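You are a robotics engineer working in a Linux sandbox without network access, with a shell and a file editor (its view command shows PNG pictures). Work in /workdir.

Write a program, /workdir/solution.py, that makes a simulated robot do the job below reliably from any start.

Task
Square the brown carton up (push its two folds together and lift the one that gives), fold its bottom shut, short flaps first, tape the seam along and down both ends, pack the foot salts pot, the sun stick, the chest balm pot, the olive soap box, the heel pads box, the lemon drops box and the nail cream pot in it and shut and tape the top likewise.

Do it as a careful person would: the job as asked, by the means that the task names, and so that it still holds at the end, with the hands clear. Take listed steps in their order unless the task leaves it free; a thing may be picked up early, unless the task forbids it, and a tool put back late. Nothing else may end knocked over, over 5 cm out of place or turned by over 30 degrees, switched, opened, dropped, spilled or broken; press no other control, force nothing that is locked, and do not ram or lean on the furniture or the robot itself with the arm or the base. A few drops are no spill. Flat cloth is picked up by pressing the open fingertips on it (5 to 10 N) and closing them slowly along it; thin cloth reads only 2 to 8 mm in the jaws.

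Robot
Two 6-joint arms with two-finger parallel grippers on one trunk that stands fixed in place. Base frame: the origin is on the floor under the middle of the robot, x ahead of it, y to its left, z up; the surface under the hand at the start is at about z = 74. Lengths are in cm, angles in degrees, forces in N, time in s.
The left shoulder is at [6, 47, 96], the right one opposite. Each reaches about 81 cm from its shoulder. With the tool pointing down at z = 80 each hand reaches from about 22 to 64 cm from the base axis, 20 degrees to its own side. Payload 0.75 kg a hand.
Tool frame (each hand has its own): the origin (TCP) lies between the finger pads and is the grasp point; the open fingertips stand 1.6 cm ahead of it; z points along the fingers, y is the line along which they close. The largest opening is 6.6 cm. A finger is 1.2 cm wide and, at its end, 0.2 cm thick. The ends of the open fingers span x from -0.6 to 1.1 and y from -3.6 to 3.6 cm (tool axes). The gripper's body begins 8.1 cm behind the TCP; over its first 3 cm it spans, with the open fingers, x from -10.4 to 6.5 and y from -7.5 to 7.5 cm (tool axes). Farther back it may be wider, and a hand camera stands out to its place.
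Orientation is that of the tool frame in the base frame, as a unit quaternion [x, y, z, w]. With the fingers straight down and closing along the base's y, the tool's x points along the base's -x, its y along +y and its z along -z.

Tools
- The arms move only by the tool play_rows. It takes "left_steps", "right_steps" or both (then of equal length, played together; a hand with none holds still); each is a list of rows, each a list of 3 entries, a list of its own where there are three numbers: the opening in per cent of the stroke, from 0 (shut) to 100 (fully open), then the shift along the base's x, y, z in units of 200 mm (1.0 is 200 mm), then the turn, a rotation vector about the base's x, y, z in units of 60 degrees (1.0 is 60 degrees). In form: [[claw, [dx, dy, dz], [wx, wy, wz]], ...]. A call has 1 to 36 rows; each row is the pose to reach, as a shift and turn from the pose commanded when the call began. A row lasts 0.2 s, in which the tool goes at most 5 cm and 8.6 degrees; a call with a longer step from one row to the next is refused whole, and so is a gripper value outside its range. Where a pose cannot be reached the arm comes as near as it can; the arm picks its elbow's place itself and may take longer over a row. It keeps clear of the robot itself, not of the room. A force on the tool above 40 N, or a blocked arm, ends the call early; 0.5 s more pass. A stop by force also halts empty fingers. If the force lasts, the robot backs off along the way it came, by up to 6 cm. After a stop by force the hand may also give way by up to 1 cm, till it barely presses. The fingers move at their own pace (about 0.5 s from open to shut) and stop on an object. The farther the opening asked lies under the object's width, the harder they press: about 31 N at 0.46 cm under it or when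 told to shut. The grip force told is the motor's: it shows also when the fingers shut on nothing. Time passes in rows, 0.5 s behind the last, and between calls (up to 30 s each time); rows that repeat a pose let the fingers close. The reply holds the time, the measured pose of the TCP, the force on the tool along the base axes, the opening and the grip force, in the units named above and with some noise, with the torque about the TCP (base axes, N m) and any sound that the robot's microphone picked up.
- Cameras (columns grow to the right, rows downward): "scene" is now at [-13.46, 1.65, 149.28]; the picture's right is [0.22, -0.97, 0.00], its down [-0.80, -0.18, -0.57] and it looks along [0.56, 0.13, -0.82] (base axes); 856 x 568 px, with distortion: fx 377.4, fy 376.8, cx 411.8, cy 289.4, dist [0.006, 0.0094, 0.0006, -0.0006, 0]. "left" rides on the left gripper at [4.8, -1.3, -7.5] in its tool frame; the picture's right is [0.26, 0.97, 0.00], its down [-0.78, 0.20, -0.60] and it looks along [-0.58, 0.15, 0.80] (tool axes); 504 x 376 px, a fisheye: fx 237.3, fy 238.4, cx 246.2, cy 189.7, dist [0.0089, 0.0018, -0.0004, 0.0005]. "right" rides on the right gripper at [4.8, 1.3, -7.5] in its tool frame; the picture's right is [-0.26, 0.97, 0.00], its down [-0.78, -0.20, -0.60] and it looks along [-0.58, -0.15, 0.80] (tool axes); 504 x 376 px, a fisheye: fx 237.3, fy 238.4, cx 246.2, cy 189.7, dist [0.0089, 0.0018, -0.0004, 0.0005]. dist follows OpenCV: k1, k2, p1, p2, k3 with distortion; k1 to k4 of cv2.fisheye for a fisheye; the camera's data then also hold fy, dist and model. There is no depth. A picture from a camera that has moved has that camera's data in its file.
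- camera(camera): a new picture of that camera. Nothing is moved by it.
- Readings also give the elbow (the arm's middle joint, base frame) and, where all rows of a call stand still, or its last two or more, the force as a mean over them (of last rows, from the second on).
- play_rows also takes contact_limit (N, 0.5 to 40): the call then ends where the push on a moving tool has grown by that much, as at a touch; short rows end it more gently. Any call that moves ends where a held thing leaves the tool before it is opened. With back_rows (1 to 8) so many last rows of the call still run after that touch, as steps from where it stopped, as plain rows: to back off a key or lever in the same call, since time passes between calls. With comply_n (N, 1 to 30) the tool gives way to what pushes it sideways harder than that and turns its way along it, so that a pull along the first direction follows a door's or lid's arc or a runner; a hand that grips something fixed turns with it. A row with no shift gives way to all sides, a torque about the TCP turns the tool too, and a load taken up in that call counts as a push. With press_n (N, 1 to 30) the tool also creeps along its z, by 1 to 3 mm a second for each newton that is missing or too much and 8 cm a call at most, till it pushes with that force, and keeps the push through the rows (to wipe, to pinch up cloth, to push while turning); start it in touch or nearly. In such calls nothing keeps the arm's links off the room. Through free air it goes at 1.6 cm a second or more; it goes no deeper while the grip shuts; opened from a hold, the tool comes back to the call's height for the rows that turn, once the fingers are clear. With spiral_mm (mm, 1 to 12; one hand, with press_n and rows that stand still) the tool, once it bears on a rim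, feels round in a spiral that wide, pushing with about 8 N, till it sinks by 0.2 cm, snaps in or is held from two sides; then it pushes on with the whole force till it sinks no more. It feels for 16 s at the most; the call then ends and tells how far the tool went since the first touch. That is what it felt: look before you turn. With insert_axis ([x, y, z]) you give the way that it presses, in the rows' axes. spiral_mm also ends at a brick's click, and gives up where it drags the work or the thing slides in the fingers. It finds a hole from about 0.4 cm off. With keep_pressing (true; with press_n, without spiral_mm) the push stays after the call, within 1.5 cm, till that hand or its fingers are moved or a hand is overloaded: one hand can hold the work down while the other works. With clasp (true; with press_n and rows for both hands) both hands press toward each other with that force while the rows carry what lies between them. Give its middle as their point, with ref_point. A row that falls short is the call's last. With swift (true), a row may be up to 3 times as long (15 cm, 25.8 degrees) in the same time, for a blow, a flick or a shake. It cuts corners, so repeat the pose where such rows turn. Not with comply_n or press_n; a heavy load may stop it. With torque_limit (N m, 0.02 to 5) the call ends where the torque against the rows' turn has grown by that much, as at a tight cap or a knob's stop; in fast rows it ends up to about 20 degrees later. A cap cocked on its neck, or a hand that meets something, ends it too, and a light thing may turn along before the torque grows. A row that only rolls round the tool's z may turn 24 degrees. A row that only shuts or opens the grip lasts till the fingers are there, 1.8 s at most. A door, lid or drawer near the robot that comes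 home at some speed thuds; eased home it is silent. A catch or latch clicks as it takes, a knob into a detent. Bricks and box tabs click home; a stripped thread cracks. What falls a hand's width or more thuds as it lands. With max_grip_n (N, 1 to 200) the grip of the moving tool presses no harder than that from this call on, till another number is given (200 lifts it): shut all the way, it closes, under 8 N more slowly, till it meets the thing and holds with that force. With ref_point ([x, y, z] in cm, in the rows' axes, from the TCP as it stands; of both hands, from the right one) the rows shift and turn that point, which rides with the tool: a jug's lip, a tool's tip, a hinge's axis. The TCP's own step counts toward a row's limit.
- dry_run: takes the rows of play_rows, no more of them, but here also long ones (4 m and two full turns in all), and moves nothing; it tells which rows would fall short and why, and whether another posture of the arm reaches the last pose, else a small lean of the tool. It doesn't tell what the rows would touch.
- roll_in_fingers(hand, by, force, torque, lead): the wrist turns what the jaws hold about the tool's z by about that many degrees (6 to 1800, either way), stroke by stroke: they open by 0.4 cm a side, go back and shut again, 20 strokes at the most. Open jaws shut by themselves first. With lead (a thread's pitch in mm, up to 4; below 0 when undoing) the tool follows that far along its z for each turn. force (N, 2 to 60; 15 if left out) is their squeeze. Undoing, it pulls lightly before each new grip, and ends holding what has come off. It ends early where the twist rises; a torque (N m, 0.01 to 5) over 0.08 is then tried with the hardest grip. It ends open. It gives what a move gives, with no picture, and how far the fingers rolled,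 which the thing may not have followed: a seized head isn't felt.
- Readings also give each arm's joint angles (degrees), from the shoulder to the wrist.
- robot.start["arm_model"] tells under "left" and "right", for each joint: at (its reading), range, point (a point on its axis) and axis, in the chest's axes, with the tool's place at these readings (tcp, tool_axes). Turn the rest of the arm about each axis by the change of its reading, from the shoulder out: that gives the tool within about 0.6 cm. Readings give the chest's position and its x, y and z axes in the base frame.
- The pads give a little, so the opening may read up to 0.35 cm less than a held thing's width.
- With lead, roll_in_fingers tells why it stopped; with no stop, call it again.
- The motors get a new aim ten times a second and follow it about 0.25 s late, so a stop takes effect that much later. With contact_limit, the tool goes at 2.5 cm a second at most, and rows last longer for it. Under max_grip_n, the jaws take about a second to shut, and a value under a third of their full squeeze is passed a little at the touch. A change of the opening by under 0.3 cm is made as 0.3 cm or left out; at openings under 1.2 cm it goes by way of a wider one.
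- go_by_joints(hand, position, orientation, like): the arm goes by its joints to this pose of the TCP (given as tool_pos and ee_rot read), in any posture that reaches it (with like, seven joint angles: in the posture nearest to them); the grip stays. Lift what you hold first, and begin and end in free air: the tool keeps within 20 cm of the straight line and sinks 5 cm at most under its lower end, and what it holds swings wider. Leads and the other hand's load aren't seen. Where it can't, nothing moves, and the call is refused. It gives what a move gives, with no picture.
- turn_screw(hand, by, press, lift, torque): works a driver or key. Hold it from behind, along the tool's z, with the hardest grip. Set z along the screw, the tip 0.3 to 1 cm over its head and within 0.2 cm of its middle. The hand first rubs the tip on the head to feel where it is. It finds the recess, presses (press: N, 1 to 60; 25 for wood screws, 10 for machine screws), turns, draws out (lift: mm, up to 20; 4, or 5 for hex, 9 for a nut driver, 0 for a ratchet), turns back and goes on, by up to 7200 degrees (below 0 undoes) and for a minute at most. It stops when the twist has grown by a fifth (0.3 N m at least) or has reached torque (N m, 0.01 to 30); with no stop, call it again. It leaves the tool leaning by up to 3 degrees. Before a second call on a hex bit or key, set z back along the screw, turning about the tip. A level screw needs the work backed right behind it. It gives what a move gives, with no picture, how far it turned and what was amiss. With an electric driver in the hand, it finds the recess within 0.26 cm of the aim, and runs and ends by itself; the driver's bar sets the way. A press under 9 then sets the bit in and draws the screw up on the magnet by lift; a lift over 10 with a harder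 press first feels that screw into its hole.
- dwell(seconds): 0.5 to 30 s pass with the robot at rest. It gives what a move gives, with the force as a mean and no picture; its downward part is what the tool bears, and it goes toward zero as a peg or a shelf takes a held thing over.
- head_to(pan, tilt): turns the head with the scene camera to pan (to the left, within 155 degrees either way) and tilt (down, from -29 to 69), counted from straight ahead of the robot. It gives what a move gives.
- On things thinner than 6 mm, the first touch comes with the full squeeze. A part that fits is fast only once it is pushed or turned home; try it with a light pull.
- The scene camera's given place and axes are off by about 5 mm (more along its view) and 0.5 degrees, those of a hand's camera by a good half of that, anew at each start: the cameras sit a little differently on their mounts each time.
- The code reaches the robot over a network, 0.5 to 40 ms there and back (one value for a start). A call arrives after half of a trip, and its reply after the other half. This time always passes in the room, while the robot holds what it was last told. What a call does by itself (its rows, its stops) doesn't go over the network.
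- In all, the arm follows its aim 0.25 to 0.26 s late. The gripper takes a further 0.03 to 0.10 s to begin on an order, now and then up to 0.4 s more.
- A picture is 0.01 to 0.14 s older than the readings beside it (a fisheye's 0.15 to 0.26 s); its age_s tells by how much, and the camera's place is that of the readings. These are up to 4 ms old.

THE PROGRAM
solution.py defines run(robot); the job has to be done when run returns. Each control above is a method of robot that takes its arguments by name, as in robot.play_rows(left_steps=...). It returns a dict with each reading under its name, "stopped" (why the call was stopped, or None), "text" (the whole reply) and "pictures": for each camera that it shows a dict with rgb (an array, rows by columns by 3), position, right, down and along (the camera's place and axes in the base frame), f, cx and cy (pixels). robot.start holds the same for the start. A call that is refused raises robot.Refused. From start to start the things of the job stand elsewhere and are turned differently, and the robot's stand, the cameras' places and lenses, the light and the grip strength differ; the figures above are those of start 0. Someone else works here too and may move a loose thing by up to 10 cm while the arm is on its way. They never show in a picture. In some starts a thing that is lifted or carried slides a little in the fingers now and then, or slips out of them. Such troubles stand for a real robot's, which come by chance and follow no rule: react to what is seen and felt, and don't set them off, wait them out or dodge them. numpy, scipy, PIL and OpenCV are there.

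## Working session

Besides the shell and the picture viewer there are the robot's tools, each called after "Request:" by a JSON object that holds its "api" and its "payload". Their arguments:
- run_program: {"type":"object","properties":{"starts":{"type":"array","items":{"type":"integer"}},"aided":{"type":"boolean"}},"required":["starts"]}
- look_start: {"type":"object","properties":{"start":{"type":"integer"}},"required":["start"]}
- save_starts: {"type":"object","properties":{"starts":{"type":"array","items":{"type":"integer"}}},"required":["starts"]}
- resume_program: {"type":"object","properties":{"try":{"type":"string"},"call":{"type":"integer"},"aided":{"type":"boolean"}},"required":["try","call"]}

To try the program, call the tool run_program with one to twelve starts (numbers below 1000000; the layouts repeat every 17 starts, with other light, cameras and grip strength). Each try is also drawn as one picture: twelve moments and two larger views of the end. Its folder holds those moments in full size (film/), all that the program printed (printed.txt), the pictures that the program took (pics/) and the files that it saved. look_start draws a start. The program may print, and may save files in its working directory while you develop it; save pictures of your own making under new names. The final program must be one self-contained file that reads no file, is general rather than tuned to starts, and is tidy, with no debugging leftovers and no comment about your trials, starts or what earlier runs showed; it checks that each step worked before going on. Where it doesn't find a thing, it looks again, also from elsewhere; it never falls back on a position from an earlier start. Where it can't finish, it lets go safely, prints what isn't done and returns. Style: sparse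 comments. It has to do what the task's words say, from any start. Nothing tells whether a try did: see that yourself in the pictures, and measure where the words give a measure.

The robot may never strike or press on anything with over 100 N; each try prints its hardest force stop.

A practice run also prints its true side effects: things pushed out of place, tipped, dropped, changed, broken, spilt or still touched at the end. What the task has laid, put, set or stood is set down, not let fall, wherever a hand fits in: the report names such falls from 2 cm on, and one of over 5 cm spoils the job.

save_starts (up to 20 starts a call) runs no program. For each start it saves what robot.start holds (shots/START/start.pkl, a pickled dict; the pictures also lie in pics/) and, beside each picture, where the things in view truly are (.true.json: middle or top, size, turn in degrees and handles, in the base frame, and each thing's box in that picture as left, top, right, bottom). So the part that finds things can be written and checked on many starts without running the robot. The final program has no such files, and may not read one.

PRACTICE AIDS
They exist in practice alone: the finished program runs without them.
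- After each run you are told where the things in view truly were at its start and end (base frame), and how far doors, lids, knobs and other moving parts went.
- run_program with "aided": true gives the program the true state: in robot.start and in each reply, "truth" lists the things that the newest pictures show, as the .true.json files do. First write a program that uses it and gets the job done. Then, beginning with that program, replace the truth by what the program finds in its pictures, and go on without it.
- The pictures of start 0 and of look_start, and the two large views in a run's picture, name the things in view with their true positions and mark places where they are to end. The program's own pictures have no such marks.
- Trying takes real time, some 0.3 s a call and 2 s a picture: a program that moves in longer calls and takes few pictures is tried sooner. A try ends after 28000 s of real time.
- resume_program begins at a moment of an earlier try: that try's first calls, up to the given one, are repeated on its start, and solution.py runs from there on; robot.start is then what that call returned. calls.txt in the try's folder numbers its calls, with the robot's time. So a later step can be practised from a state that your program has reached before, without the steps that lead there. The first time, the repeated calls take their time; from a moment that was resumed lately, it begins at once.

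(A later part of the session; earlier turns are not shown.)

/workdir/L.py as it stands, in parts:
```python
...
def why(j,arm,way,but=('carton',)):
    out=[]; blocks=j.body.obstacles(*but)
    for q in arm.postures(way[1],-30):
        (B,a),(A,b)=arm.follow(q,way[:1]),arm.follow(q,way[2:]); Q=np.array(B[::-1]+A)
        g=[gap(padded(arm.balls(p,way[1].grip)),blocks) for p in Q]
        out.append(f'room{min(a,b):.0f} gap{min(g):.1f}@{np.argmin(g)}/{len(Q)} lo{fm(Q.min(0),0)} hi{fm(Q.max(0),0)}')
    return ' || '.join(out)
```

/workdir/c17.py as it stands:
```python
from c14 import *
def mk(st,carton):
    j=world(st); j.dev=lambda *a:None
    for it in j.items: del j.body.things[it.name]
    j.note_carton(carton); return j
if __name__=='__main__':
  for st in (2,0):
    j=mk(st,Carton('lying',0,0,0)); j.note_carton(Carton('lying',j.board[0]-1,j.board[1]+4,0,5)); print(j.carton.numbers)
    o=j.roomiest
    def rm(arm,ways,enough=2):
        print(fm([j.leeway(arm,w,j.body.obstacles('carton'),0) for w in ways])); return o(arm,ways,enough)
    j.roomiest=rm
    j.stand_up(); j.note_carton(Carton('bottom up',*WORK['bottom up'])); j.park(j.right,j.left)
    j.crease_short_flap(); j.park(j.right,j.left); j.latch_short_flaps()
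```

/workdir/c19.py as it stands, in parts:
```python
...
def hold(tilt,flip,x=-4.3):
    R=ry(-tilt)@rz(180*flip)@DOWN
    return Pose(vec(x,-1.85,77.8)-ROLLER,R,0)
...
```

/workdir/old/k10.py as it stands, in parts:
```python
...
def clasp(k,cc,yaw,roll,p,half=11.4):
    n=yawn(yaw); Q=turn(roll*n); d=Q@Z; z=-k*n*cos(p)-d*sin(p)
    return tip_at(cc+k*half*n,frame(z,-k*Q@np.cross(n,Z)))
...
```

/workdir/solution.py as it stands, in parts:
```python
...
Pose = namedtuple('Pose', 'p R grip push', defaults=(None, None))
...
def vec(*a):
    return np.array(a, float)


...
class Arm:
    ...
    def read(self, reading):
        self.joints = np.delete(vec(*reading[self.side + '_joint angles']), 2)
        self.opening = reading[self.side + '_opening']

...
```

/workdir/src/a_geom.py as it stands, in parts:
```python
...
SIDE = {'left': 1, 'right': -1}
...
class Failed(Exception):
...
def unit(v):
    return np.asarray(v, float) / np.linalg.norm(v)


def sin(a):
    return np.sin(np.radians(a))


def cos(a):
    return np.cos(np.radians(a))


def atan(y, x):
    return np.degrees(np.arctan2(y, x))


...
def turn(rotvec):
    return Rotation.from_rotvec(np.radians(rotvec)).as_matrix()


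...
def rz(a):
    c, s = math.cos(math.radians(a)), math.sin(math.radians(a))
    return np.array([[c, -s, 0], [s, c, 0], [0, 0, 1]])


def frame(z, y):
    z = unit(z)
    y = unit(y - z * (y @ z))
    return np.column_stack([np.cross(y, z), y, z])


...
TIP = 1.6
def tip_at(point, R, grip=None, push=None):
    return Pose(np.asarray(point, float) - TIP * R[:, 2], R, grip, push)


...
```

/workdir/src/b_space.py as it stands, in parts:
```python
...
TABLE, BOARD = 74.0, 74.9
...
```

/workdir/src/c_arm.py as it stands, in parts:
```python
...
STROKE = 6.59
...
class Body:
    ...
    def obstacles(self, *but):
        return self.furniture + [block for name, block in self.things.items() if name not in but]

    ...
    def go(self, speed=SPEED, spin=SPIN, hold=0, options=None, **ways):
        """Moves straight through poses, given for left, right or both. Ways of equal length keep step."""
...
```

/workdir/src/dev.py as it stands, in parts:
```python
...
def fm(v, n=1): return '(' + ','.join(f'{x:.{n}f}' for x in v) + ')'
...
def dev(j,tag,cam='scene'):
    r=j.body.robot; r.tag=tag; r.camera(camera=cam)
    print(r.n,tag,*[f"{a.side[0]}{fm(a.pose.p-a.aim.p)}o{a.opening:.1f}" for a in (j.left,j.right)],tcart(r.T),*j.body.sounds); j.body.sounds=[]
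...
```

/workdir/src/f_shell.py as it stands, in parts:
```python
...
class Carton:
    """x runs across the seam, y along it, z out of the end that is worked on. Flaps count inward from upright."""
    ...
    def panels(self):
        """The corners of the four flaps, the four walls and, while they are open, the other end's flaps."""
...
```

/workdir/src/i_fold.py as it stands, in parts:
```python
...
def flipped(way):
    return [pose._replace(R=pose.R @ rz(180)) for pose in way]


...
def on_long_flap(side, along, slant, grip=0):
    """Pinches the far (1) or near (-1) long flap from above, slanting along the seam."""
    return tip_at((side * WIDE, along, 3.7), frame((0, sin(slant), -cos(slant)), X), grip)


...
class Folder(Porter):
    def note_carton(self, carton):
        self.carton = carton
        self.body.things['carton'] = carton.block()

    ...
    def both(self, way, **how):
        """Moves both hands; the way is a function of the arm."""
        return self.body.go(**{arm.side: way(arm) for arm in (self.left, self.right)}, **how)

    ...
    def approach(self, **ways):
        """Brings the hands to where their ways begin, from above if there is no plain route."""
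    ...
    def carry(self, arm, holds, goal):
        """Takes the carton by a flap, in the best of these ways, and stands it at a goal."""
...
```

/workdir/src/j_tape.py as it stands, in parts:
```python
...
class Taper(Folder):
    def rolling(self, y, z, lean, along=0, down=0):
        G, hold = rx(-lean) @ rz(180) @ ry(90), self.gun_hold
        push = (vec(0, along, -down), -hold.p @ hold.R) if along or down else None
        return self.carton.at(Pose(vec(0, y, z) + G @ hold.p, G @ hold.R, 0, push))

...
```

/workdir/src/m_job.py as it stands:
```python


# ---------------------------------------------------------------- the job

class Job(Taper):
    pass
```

View /workdir/v/a.png

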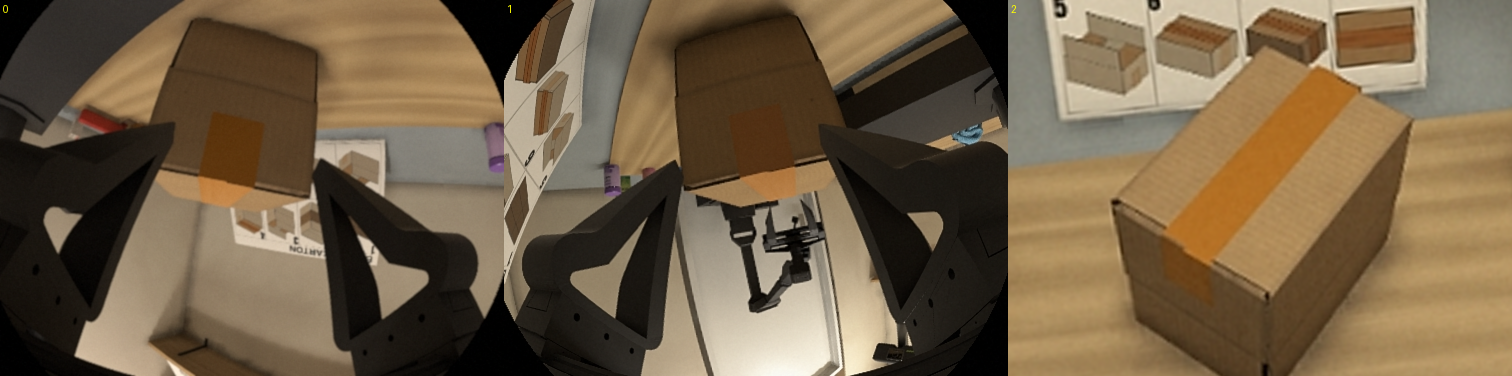

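```bash
cd /workdir && python - <<'E'
s=open('src/j_tape.py').read()
s=s.replace("Pose(vec(0, y, z) + G @ hold.p","Pose(vec(max(0, lean - 38) / 35, y, z) + G @ hold.p")
open('src/j_tape.py','w').write(s)
E
sed -n '/^class Item/,$p' src/f_items.py; grep -n "def boxframe" -A3 runs/061_start3/solution.py; cat runs/060_start3/printed.txt | cut -c1-170 | head -20
```

```text
class Item:
    """A pot or a box. It is painted in bands, each (up to this share of its height, its hues)."""

    def __init__(self, name, size, mark, *bands):
        self.name, self.mark, self.round = name, mark, len(size) == 2
        self.size = vec(size[0], *size[-2:])
        self.centre = self.axes = None
        self.views = []
        angles = np.arange(12) * 30
        ring = np.column_stack([cos(angles), sin(angles)]) if self.round else vec((1, 1), (-1, 1), (-1, -1), (1, -1))
        n = len(ring)
        self.corners = np.vstack([np.column_stack([ring, np.full(n, z)]) for z in (-1, 1)]) * self.size / 2
        one, following = np.eye(2 * n), np.roll(np.arange(n), -1)
        low, high = one[:n], one[n:]
        across, ups = ((.5,), (.08, .25, .42, .58, .75, .92)) if self.round else ((.12, .5, .88), (.08, .3, .5, .7, .92))
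        spots = [((1 - u) * ((1 - t) * low[i] + t * low[k]) + u * ((1 - t) * high[i] + t * high[k]), i, u)
                 for i, k in enumerate(following) for t in across for u in ups]
        spots += [(r * cap[i] + (1 - r) * cap.mean(0), n + u, u) for u, cap in enumerate((low, high))
                  for i in range(0, n, n // 4) for r in (.3, .8)]
        self.spots, self.spot_face, heights = map(np.array, zip(*spots))
        self.spot_band = np.searchsorted([band[0] for band in bands], heights)
        self.hues = [band[1:] for band in bands]
        rims = [(i, k, i, n) for i, k in enumerate(following)] + [(n + i, n + k, i, n + 1) for i, k in enumerate(following)]
        self.rims = np.array(rims + [(k, n + k, i, k) for i, k in enumerate(following)])
        sides = np.cross(self.corners[following] - self.corners[:n], Z) * self.size[2]
        cap = self.size[0] * self.size[1] * (.75 if self.round else 1)
        self.faces = np.vstack([sides, -cap * Z, cap * Z])
        self.face_middles = np.vstack([(self.corners[:n] + self.corners[n + following]) / 2, np.outer((-.5, .5), self.size * Z)])

    @property
    def tilt(self):
        return math.degrees(math.acos(min(1, abs(self.axes[2, 2]))))

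    def block(self):
        return Block(self.centre, self.axes, self.size / 2 * ((.9, .9, 1) if self.round else 1))

    def likeness(self, view, centres, axes, outline=True):
        """How well each of these poses explains a view: about 1 for the colour, and as much for the outline."""
        pixels = view.project(centres[:, None] + self.corners @ axes.transpose(0, 2, 1))
        eye = np.einsum('hi,hij->hj', view.p - centres, axes)
        distance = np.linalg.norm(eye, axis=1)
        facing = ((eye[:, None] - self.face_middles) * self.faces).sum(2) / distance[:, None]
        area = facing.clip(0)[:, self.spot_face] / np.bincount(self.spot_face)[self.spot_face]
        at, painted = self.spots @ pixels, np.zeros(area.shape)
        for i, hues in enumerate(self.hues):
            painted[:, self.spot_band == i] = sample(view.hue(hues), at[:, self.spot_band == i], UNSEEN)
        nearness = distance.mean() / distance
        score = ((2 * painted - .9) * area).sum(1) * nearness ** 2 / (self.size[0] * self.size[2])
        if not outline:
            return score
        a, b = pixels[:, self.rims[:, 0]], pixels[:, self.rims[:, 1]]
        length = np.linalg.norm(b - a, axis=2) + 1e-6
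        nx, ny = np.moveaxis((b - a)[..., ::-1] * (1, -1) / length[..., None], -1, 0)[..., None]
        length = length * (facing[:, self.rims[:, 2]] * facing[:, self.rims[:, 3]] < 0)
        along = a[:, :, None] + (b - a)[:, :, None] * vec(.12, .38, .62, .88)[:, None]
        xx, xy, yy = np.moveaxis(sample(view.slopes, along), -1, 0)
        edge = np.sqrt((xx * nx * nx + 2 * xy * nx * ny + yy * ny * ny).clip(0))
        usual = 2 * (self.size[0] + self.size[2]) * view.focal[0] / distance.mean()
        return score + ((2 * edge / (edge + .07) - .5).mean(2) * length).sum(1) / usual

    def shows_in(self, view):
        return self.likeness(view, self.centre[None], self.axes[None])[0] > .5

    def posed(self, x, floor):
        """Poses from rows of (x, y, spin, tilt about x, tilt about y, lift), and how far either end is off the floor."""
        axes = (Rotation.from_rotvec(np.radians(x[:, 3:6] * (1, 1, 0))) * Rotation.from_euler('z', x[:, 2:3], True)).as_matrix()
        corners = self.corners @ axes.transpose(0, 2, 1) + x[:, None, :3] * (1, 1, 0)
        ends = (floor(corners) - corners[..., 2]).reshape(len(x), 2, -1).max(2)
        return np.column_stack([x[:, :2], ends.max(1) + x[:, 5]]), axes, np.ptp(ends, axis=1)

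    def best_pose(self, views, floor, crowd, spread, rounds):
        rng = np.random.default_rng(0)
        for i in range(rounds):
            centres, axes, unborne = self.posed(crowd, floor)
            score = sum(self.likeness(view, centres, axes) for view in views) / len(views) - .2 * crowd[:, 5] ** 2
            if spread[3]:
                score -= .05 * unborne.clip(0, 3) + .05
            order = np.argsort(-score)[:16]
            best, top = crowd[order], score[order[0]]
            crowd = np.vstack([best, best[(16 * rng.random(150) ** 1.5).astype(int)] + rng.normal(0, spread * .75 ** i, (150, 6))])
        return top, best[0]

    def fit(self, views, floor, near, within=2.5):
        """Takes the pose round a place that suits the views best, standing or toppled, and returns how well it does."""
        rng = np.random.default_rng(1)
        spin = 0 if self.round else 1
        crowd = np.column_stack([near[:2] + rng.uniform(-within, within, (1400, 2)), spin * rng.uniform(0, 180, 1400),
                                 np.zeros((1400, 3))])
        crowd[::2, 3] = 180
        standing = self.best_pose(views, floor, crowd[:600], vec(.6, .6, 15 * spin, 0, 0, 0), 9)
        heading, tilt = rng.uniform(0, 360, 1400), np.minimum(rng.uniform(15, 130, 1400), 90)
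        crowd[:, 3:5] = np.column_stack([-sin(heading), cos(heading)]) * tilt[:, None]
        crowd[:, 2] = spin * (heading + 90 * rng.integers(0, 2, 1400))
        toppled = self.best_pose(views, floor, crowd, vec(.6, .6, 10 * spin, 10, 10, .15), 13)
        score, x = toppled if toppled[0] > standing[0] and np.hypot(*toppled[1][3:5]) > 12 else standing
        self.centre, self.axes = (part[0] for part in self.posed(x[None], floor)[:2])
        return score

    def track(self, view, floor):
        """Corrects the pose a little by a view from close by; says whether the item is still there."""
        rng = np.random.default_rng(0)
        spread = vec(.5, .5, .15, 0, 0, 0 if self.round else 5) if self.tilt < 1 else vec(.5, .5, .3, 3, 3, 3)
        views = self.views[-1:] * (self.tilt > 1) + [view]
        crowd = np.vstack([np.zeros(6), rng.normal(0, spread, (400, 6))])
        for i in range(8):
            centres, axes = self.centre + crowd[:, :3], Rotation.from_rotvec(np.radians(crowd[:, 3:])).as_matrix() @ self.axes
            scores = [self.likeness(each, centres, axes) for each in views]
            order = np.argsort(((crowd / (spread + 1e-9)) ** 2).sum(1) * .01 - sum(scores))[:16]
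            best = crowd[order]
            crowd = np.vstack([best, best[(16 * rng.random(150) ** 1.5).astype(int)] + rng.normal(0, spread * .6 * .7 ** i, (150, 6))])
        self.centre, self.axes = centres[order[0]], axes[order[0]]
        return scores[-1][order[0]] > .55 and np.linalg.norm(best[0, :3]) < 1.6

    def likely_places(self, view, floor, count=3):
        spots = np.array([(x, y, 77.5) for x in np.arange(20, 78, 1.5) for y in np.arange(-66, 66, 1.5)])
        marked = sample(cv2.blur(view.shares[self.mark] * view.clear, (21, 21)), view.project(spots))
        spots, marked = spots[marked > .005], marked[marked > .005]
        places = []
        if len(spots):
            rests = ((0, 0, 0, 0), (90, 0, 0, 0), (90, 0, 70, 0), (0, 90, 0, 0), (0, -90, 0, 0), (90, 0, -90, 0))
            poses = [self.posed(np.column_stack([spots[:, :2], np.tile(rest, (len(spots), 1))]), floor) for rest in rests]
            scores = np.max([self.likeness(view, *pose[:2], outline=False) for pose in poses], 0) + 6 * marked.clip(0, .08)
            for spot in spots[np.argsort(-scores)]:
                if len(places) < count and all(np.linalg.norm(spot - place) > 5 for place in places):
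                    places.append(spot)
        return places

    def balls(self):
        """The item as balls, in its own frame."""
        width, thickness, height = self.size
        return np.array([(x, 0, z, thickness / 2) for x in {(thickness - width) / 2, (width - thickness) / 2}
                         for z in np.linspace(thickness - height, height - thickness, 3).clip(-9, 9) / 2])

    def holds(self):
        """Ways to hold it, by their pitch from its top; each has its worth, and the tool's poses in the item's frame."""
        reach = self.size[2] / 2
        for pitch, depth, past in itertools.product(range(-180, 180, 15), {1.2, 2, min(3, reach)}, (1, .3)):
            if past < 1 and not 25 < abs(pitch) < 155:
                continue
            for end in (1, -1) if 70 < abs(pitch) < 110 else (np.sign(cos(pitch)),):
                turns = [rz(spin) @ ry(pitch) @ DOWN for spin in range(0, 360, 15 if self.round else 90)]
                yield pitch, min(depth, 2.2) / 2 + past - abs(wrap(pitch, 180)) / 90, [
                    tip_at(end * (reach - depth) * Z + past * R[:, 2], R, min(STROKE, self.width(R) + 3)) for R in turns]

    def width(self, R):
        return self.size[0] if self.round else np.abs(R[:, 1]) @ self.size


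def goods():
    return [Item('foot salts pot', (4.6, 7.5), 'purple', (1, 'purple')),
            Item('sun stick', (3.6, 7.8), 'orange', (.6, 'orange'), (1, 'white')),
            Item('chest balm pot', (5, 4.2), 'blue', (1, 'blue')),
            Item('olive soap box', (5, 3, 7.5), 'green', (1, 'green')),
            Item('heel pads box', (5, 2.8, 7), 'red', (.2, 'red'), (1, 'white', 'red')),
            Item('lemon drops box', (4.5, 3.2, 6), 'yellow', (.35, 'yellow', 'green'), (.95, 'yellow'), (1, 'yellow', 'green')),
            Item('nail cream pot', (4.2, 5), 'pink', (1, 'pink'))]
377:def boxframe(yaw): return np.column_stack([vec(-sin(yaw),cos(yaw),0),vec(cos(yaw),sin(yaw),0),Z])
378-def cup(k,c,B,p,sy,g=5,out=0,F=0,j=1):
379-    n,m,u=B.T; d=k*unit(n+j*m)
380-    return tip_at(c+k*(11.4*n+j*7.9*m)+(out-2.5+.6*abs(sin(p)))*d,frame(-d*cos(p)-u*sin(p),sy*np.cross(d,u)),g,(-k*F*unit(11.4*n+j*7.9*m),TIP*Z))
291 clasp ['(0.4,-0.3,0.8)', '(0.4,-0.0,0.3)'] lt=0 rt=-0 [32.8, -15.9, 87.7] -46.0 89
293 60 ['(1.4,0.4,0.5)', '(-0.2,0.5,-0.0)'] lt=0 rt=-0 [37.7, -13.3, 100.3] -63.0 135
295 120 ['(0.1,-0.5,0.5)', '(-0.2,0.0,-0.1)'] lt=0 rt=-0 [44.1, -11.0, 96.0] -97.0 129
297 180 ['(0.9,-0.5,1.4)', '(0.1,0.0,0.1)'] bt=6 lt=0 rt=-0 [45.6, -8.1, 81.9] -103.0 81
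299 down ['(0.8,-0.3,0.9)', '(0.2,0.2,0.3)'] bt=6 lt=0 rt=-0 [46.1, -8.0, 80.1] -102.0 88
302 free ['(-0.2,0.0,-0.3)', '(0.3,0.5,-0.3)'] bt=6 ft=0 lt=0 rt=-0 [46.1, -8.0, 80.1] -103.0 90
[38.5  -6.65 84.8 ] [0.21 0.98 0.  ]
Traceback (most recent call last):
  File "solution.py", line 403, in run
    for h,p in P(5,14).items(): b.swing(h,p,[arc(0)[h],arc(110)[h]])
                                ~~~~~~~^^^^^^^^^^^^^^^^^^^^^^^^^^^^^
  File "solution.py", line 298, in swing
    raise Failed(f'the {side} arm does not reach {pose.p.round()}')
<run_path>.Failed: the left arm does not reach [ 44.  -7. 100.]
```

```bash
cd /workdir && sed -i 's/class Job(Taper)/class Job(Turner)/' src/m_job.py && cat > src/k_turn.py <<'E'


# ---------------------------------------------------------------- turning the carton over

CORNER = vec(7.9, 11.4, 0)
CLASP, CLASP_BELOW = 14, 1.8


def cupping(k, middle, R, pitch, out=0, force=0, grip=5):
    """Open fingers round one of two opposite corners; middle and R are the carton's, at the height of the clasp."""
    d = k * unit((1, 1, 0))
    tip = k * CORNER + (out - 2.5 + .6 * abs(sin(pitch))) * d
    hand = frame(-d * cos(pitch) - Z * sin(pitch), -k * np.cross(d, Z))
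    return tip_at(middle + R @ tip, R @ hand, grip, (-k * force * R @ unit(CORNER), TIP * Z))


def clasping_way(k, start, goal, over):
    """Clasps the carton, takes it to a goal, rolling it over about its diagonal if need be, and lets go."""
    below = CLASP_BELOW * (1 if start.stance == 'bottom up' else -1)
    middle, end = start.centre - below * Z, goal.centre + (CLASP_BELOW - .3) * Z
    corners = (start.panels.reshape(-1, 3) - middle) @ start.R
    yaw = goal.yaw + over * 2 * atan(*CORNER[:2])
    way = [cupping(k, middle + up * Z, start.R, 34, *step) for up, *step in ((7, 6.5), (0, 4), (0, 1.5), (0, 0), (0, 0, CLASP))]
    for t in np.linspace(0, 1, 25):
        R = rz(start.yaw + (yaw - start.yaw) * t) @ turn(186 * over * t * unit(CORNER))
        place = vec(*(middle + (end - middle) * t)[:2], BOARD + 1.5 + over - (corners @ R.T)[:, 2].min())
        way.append(cupping(k, place, R, (34 + 4 * t) * cos(186 * over * t), 0, CLASP))
    R = rz(yaw) @ turn(180 * over * unit(CORNER))
    leave = ((0, 0, CLASP), (0, 0, 3), (0, 0, 0, STROKE), (0, 4.5, 0, STROKE), (12, 6, 0, STROKE))
    return way + [cupping(k, end + up * Z, R, 38 * cos(180 * over), *step) for up, *step in leave]


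class Turner(Taper):
    def clasp_and_move(self, goals):
        """Takes the carton in both hands to the goal that suits them best."""
        start, blocks = self.carton, self.body.obstacles('carton')

        def ways_to(goal):
            return {side: clasping_way(k, start, goal, goal.stance != start.stance) for side, k in SIDE.items()}

        def leeway(goal):
            return min(1, *(self.leeway(self.body.arms[side], way, blocks, 0) for side, way in ways_to(goal).items()))

        goal = max(goals, key=leeway)
        if leeway(goal) <= 0:
            raise Failed('the arms have no room to move the carton')
        ways = ways_to(goal)
        self.approach(**ways)
        self.both(lambda arm: ways[arm.side][1], speed=2)
        self.both(lambda arm: ways[arm.side][2:5], speed=.7, hold=1); self.dev('clasp')
        self.both(lambda arm: ways[arm.side][5:-5], speed=2.5, spin=6); self.dev('rolled')
        self.both(lambda arm: ways[arm.side][-5:-3], speed=.6); self.dev('down')
        self.both(lambda arm: ways[arm.side][-3:], speed=1.5); self.dev('free')
        self.note_carton(goal)

    def turn_over(self):
        self.clasp_and_move([Carton('upright', x, y, yaw) for yaw in (0, -10, -20, -30) for x, y in ((39, -7), (39, -2))])

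    def swing_round(self, goal):
        """Turns and shifts the empty carton by a long flap."""
        holds = [on_long_flap(side, 0, slant) for slant in (0, -25, 25) for side in (-1, 1)]
        self.carry(self.right, [(hold, 0) for hold in holds + flipped(holds)], goal)
E
cat > c20.py <<'E'
from fake import *
import c17
for st in (2,5):
  j=c17.mk(st,Carton('bottom up',36,-8,46)); B=j.body.obstacles('carton')
  for s in ((36,-8,46),(34,-10,40),(38,-6,52)):
    c=Carton('bottom up',*s,0,(90,)*4); print(st,s)
    for x,y in ((39,-7),(39,-2),(36,-4),(42,-4)):
        print('  ',x,y,[fm([j.leeway(a,clasping_way(a.sign,c,Carton('upright',x,y,yaw),True),B,0) for a in (j.left,j.right)]) for yaw in (10,0,-10,-20,-30,-45)])
c=Carton('bottom up',36,-8,46,0,(90,)*4)
for a in (j.left,j.right): print(why(j,a,clasping_way(a.sign,c,Carton('upright',39,-7,-10),True)))
E
OMP_NUM_THREADS=1 python c20.py
```

```text
2 (36, -8, 46)
   39 -7 ['(-2.1,-1.0)', '(0.3,-0.7)', '(0.9,3.7)', '(2.7,0.2)', '(3.5,-0.8)', '(3.4,-0.5)']
   39 -2 ['(-2.1,-1.0)', '(0.3,-0.7)', '(1.7,3.3)', '(2.7,3.0)', '(3.0,1.2)', '(3.0,0.9)']
   36 -4 ['(-2.1,-1.0)', '(-2.1,1.8)', '(1.2,4.2)', '(1.9,0.8)', '(3.0,-0.3)', '(3.1,1.8)']
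   42 -4 ['(-0.1,-1.0)', '(1.6,-1.0)', '(0.7,0.9)', '(3.3,3.5)', '(3.4,-0.3)', '(3.2,-0.5)']
2 (34, -10, 40)
   39 -7 ['(-2.1,-1.0)', '(0.3,-0.7)', '(0.9,3.7)', '(2.9,0.2)', '(3.5,-0.8)', '(3.4,-0.5)']
   39 -2 ['(-2.1,-1.0)', '(0.3,-0.7)', '(1.8,3.3)', '(2.9,3.0)', '(3.1,1.2)', '(3.0,0.9)']
   36 -4 ['(-2.1,-1.0)', '(-2.1,1.8)', '(1.2,4.2)', '(2.1,0.8)', '(3.1,-0.3)', '(3.1,1.8)']
   42 -4 ['(-0.1,-1.0)', '(1.6,-1.0)', '(0.7,0.9)', '(3.4,3.5)', '(3.4,-0.3)', '(3.2,-0.5)']
2 (38, -6, 52)
   39 -7 ['(-2.1,-1.0)', '(0.3,-0.7)', '(0.9,3.7)', '(2.6,0.2)', '(3.4,-0.8)', '(3.3,-0.5)']
   39 -2 ['(-2.1,-1.0)', '(0.3,-0.7)', '(1.7,3.3)', '(2.6,3.0)', '(2.9,1.2)', '(3.0,0.9)']
   36 -4 ['(-2.1,-1.0)', '(-2.1,1.8)', '(1.2,4.2)', '(1.8,0.8)', '(2.9,-0.3)', '(3.0,1.8)']
   42 -4 ['(-0.1,-1.0)', '(1.6,-1.0)', '(0.7,0.9)', '(3.2,3.5)', '(3.3,-0.3)', '(3.2,-0.5)']
5 (36, -8, 46)
   39 -7 ['(-2.1,-1.0)', '(0.3,0.0)', '(0.9,-0.9)', '(2.7,-0.8)', '(3.5,-0.8)', '(3.4,0.1)']
   39 -2 ['(-2.1,-1.0)', '(0.3,1.1)', '(1.7,0.1)', '(2.7,-0.8)', '(3.0,-0.8)', '(3.0,0.2)']
   36 -4 ['(-2.1,-1.0)', '(-2.1,1.2)', '(1.2,-0.8)', '(1.9,-0.8)', '(3.0,-0.8)', '(3.1,0.1)']
   42 -4 ['(-0.1,-1.0)', '(1.6,-1.0)', '(0.7,-0.8)', '(3.3,-0.9)', '(3.4,-0.8)', '(3.2,0.0)']
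5 (34, -10, 40)
   39 -7 ['(-2.1,-1.0)', '(0.3,0.0)', '(0.9,-0.9)', '(2.9,-0.8)', '(3.5,-0.8)', '(3.4,0.1)']
   39 -2 ['(-2.1,-1.0)', '(0.3,1.1)', '(1.8,0.1)', '(2.9,-0.8)', '(3.1,-0.8)', '(3.0,0.2)']
   36 -4 ['(-2.1,-1.0)', '(-2.1,1.2)', '(1.2,-0.8)', '(2.1,-0.8)', '(3.1,-0.8)', '(3.1,0.1)']
   42 -4 ['(-0.1,-1.0)', '(1.6,-1.0)', '(0.7,-0.8)', '(3.4,-0.9)', '(3.4,-0.8)', '(3.2,0.0)']
5 (38, -6, 52)
   39 -7 ['(-2.1,-1.0)', '(0.3,0.0)', '(0.9,-0.9)', '(2.6,-0.8)', '(3.4,-0.8)', '(3.3,0.1)']
   39 -2 ['(-2.1,-1.0)', '(0.3,1.1)', '(1.7,0.1)', '(2.6,-0.8)', '(2.9,-0.8)', '(3.0,0.2)']
   36 -4 ['(-2.1,-1.0)', '(-2.1,1.2)', '(1.2,-0.8)', '(1.8,-0.8)', '(2.9,-0.8)', '(3.0,0.1)']
   42 -4 ['(-0.1,-1.0)', '(1.6,-1.0)', '(0.7,-0.8)', '(3.2,-0.9)', '(3.3,-0.8)', '(3.2,0.0)']
room-99 gap1.7@30/36 lo(35,9,110,82,36,46) hi(55,38,129,176,85,107) || room6 gap1.7@30/67 lo(35,-1,110,-98,-85,-134) hi(66,38,132,56,-3,21)
room22 gap-0.9@62/67 lo(5,9,69,47,55,-137) hi(18,48,124,81,97,62) || room-99 gap3.6@32/43 lo(5,9,96,-119,-90,43) hi(16,37,124,-99,-55,176)
```

```bash
cd /workdir && ls && wc -l src/*.py && cat mk2.py && cat e2.py && cat src/k_turn.py
```

```text
L.py
c1.py
c10.py
c11.py
c12.py
c13.py
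c14.py
c15.py
c16.py
c17.py
c18.py
c19.py
c2.py
c20.py
c21.py
c22.py
c3.py
c4.py
c5.py
c6.py
c7.py
c8.py
c9.py
cal62.pkl
cal62b.pkl
e2.py
e_wall.py
fake.py
lib0.py
mk2.py
mont.py
old
pics
runs
shots
solution.py
src
start0
t1.py
tools.py
v
   88 src/a_geom.py
  168 src/b_space.py
  305 src/c_arm.py
   87 src/d_fit.py
   93 src/dev.py
  128 src/e_calib.py
  193 src/f_items.py
  129 src/f_shell.py
  129 src/g_bench.py
  170 src/h_goods.py
  203 src/i_fold.py
  121 src/j_tape.py
   62 src/k_turn.py
    6 src/m_job.py
 1882 total
import sys,glob,pickle,base64,zlib
# mk2.py [run start checkpoint]: solution.py = src/[a-y]_*.py + dev.py + e2.py
src=''.join(open(f).read() for f in sorted(glob.glob('src/[a-y]_*.py')))
st='STATE=None\nCALL0=0\nFROM=None\n'
if len(sys.argv)>3:
    run=glob.glob(f'runs/{sys.argv[1].zfill(3)}_start{sys.argv[2]}')[0]; raw=open(f'{run}/ck_{sys.argv[3]}.pkl','rb').read(); n=pickle.loads(raw)[0]
    st=f'STATE={base64.b64encode(zlib.compress(raw))!r}\nCALL0={n}\nFROM={sys.argv[3]!r}\n'; print('resume',run[5:],n)
open('solution.py','w').write(src+open('src/dev.py').read()+st+open('e2.py').read())
def walls(j):
    for k,arm in ((1,j.left),(-1,j.right)):
        for hd in (0,25*k,-25*k):
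            try: j.body.travel(arm,j.carton.at(Pose(vec(0,k*22,3),rz(-k*90+hd)@ry(-45)@DOWN,STROKE))); j.dev('wall',arm.side); break
            except Failed as e: print(e)
def taped(j):
    j.note_carton(Carton('bottom up',36.2,-9,46.5,2,(90,90,90,90)))
    j.hold_down((-2.5,2.5,1.1,20)); j.take_gun(); gunlog(j,'ready'); print(j.lay_strip()); j.put_gun_back(); walls(j); print(j.body.robot.T.get('red tape gun')); seen(j)
STEPS=[('ready',lambda j:j.get_ready()),('clear',lambda j:j.clear_bench()),('open',lambda j:(j.square_up(),seen(j))),('stood',lambda j:(j.stand_up(),seen(j))),
       ('creased',lambda j:(j.crease_short_flap(1),seen(j))),('creased2',lambda j:(j.crease_short_flap(-1),seen(j))),('shut',lambda j:(j.fold_flaps(),seen(j,'seen',j.right))),
       ('taped',taped)]
def run(robot):
    robot=Spy(robot); j=restore(STATE,robot) if STATE else Job(robot); names=[n for n,_ in STEPS]
    for name,f in STEPS[names.index(FROM)+1 if FROM else 0:]: f(j); save(j,name)


# ---------------------------------------------------------------- turning the carton over

CORNER = vec(7.9, 11.4, 0)
CLASP, CLASP_BELOW = 14, 1.8


def cupping(k, middle, R, pitch, out=0, force=0, grip=5):
    """Open fingers round one of two opposite corners; middle and R are the carton's, at the height of the clasp."""
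    d = k * unit((1, 1, 0))
    tip = k * CORNER + (out - 2.5 + .6 * abs(sin(pitch))) * d
    hand = frame(-d * cos(pitch) - Z * sin(pitch), -k * np.cross(d, Z))
    return tip_at(middle + R @ tip, R @ hand, grip, (-k * force * R @ unit(CORNER), TIP * Z))


def clasping_way(k, start, goal, over):
    """Clasps the carton, takes it to a goal, rolling it over about its diagonal if need be, and lets go."""
    below = CLASP_BELOW * (1 if start.stance == 'bottom up' else -1)
    middle, end = start.centre - below * Z, goal.centre + (CLASP_BELOW - .3) * Z
    corners = (start.panels.reshape(-1, 3) - middle) @ start.R
    yaw = goal.yaw + over * 2 * atan(*CORNER[:2])
    way = [cupping(k, middle + up * Z, start.R, 34, *step) for up, *step in ((7, 6.5), (0, 4), (0, 1.5), (0, 0), (0, 0, CLASP))]
    for t in np.linspace(0, 1, 25):
        R = rz(start.yaw + (yaw - start.yaw) * t) @ turn(186 * over * t * unit(CORNER))
        place = vec(*(middle + (end - middle) * t)[:2], BOARD + 1.5 + over - (corners @ R.T)[:, 2].min())
        way.append(cupping(k, place, R, (34 + 4 * t) * cos(186 * over * t), 0, CLASP))
    R = rz(yaw) @ turn(180 * over * unit(CORNER))
    leave = ((0, 0, CLASP), (0, 0, 3), (0, 0, 0, STROKE), (0, 4.5, 0, STROKE), (12, 6, 0, STROKE))
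    return way + [cupping(k, end + up * Z, R, 38 * cos(180 * over), *step) for up, *step in leave]


class Turner(Taper):
    def clasp_and_move(self, goals):
        """Takes the carton in both hands to the goal that suits them best."""
        start, blocks = self.carton, self.body.obstacles('carton')

        def ways_to(goal):
            return {side: clasping_way(k, start, goal, goal.stance != start.stance) for side, k in SIDE.items()}

        def leeway(goal):
            return min(1, *(self.leeway(self.body.arms[side], way, blocks, 0) for side, way in ways_to(goal).items()))

        goal = max(goals, key=leeway)
        if leeway(goal) <= 0:
            raise Failed('the arms have no room to move the carton')
        ways = ways_to(goal)
        self.approach(**ways)
        self.both(lambda arm: ways[arm.side][1], speed=2)
        self.both(lambda arm: ways[arm.side][2:5], speed=.7, hold=1); self.dev('clasp')
        self.both(lambda arm: ways[arm.side][5:-5], speed=2.5, spin=6); self.dev('rolled')
        self.both(lambda arm: ways[arm.side][-5:-3], speed=.6); self.dev('down')
        self.both(lambda arm: ways[arm.side][-3:], speed=1.5); self.dev('free')
        self.note_carton(goal)

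    def turn_over(self):
        self.clasp_and_move([Carton('upright', x, y, yaw) for yaw in (0, -10, -20, -30) for x, y in ((39, -7), (39, -2))])

    def swing_round(self, goal):
        """Turns and shifts the empty carton by a long flap."""
        holds = [on_long_flap(side, 0, slant) for slant in (0, -25, 25) for side in (-1, 1)]
        self.carry(self.right, [(hold, 0) for hold in holds + flipped(holds)], goal)
```

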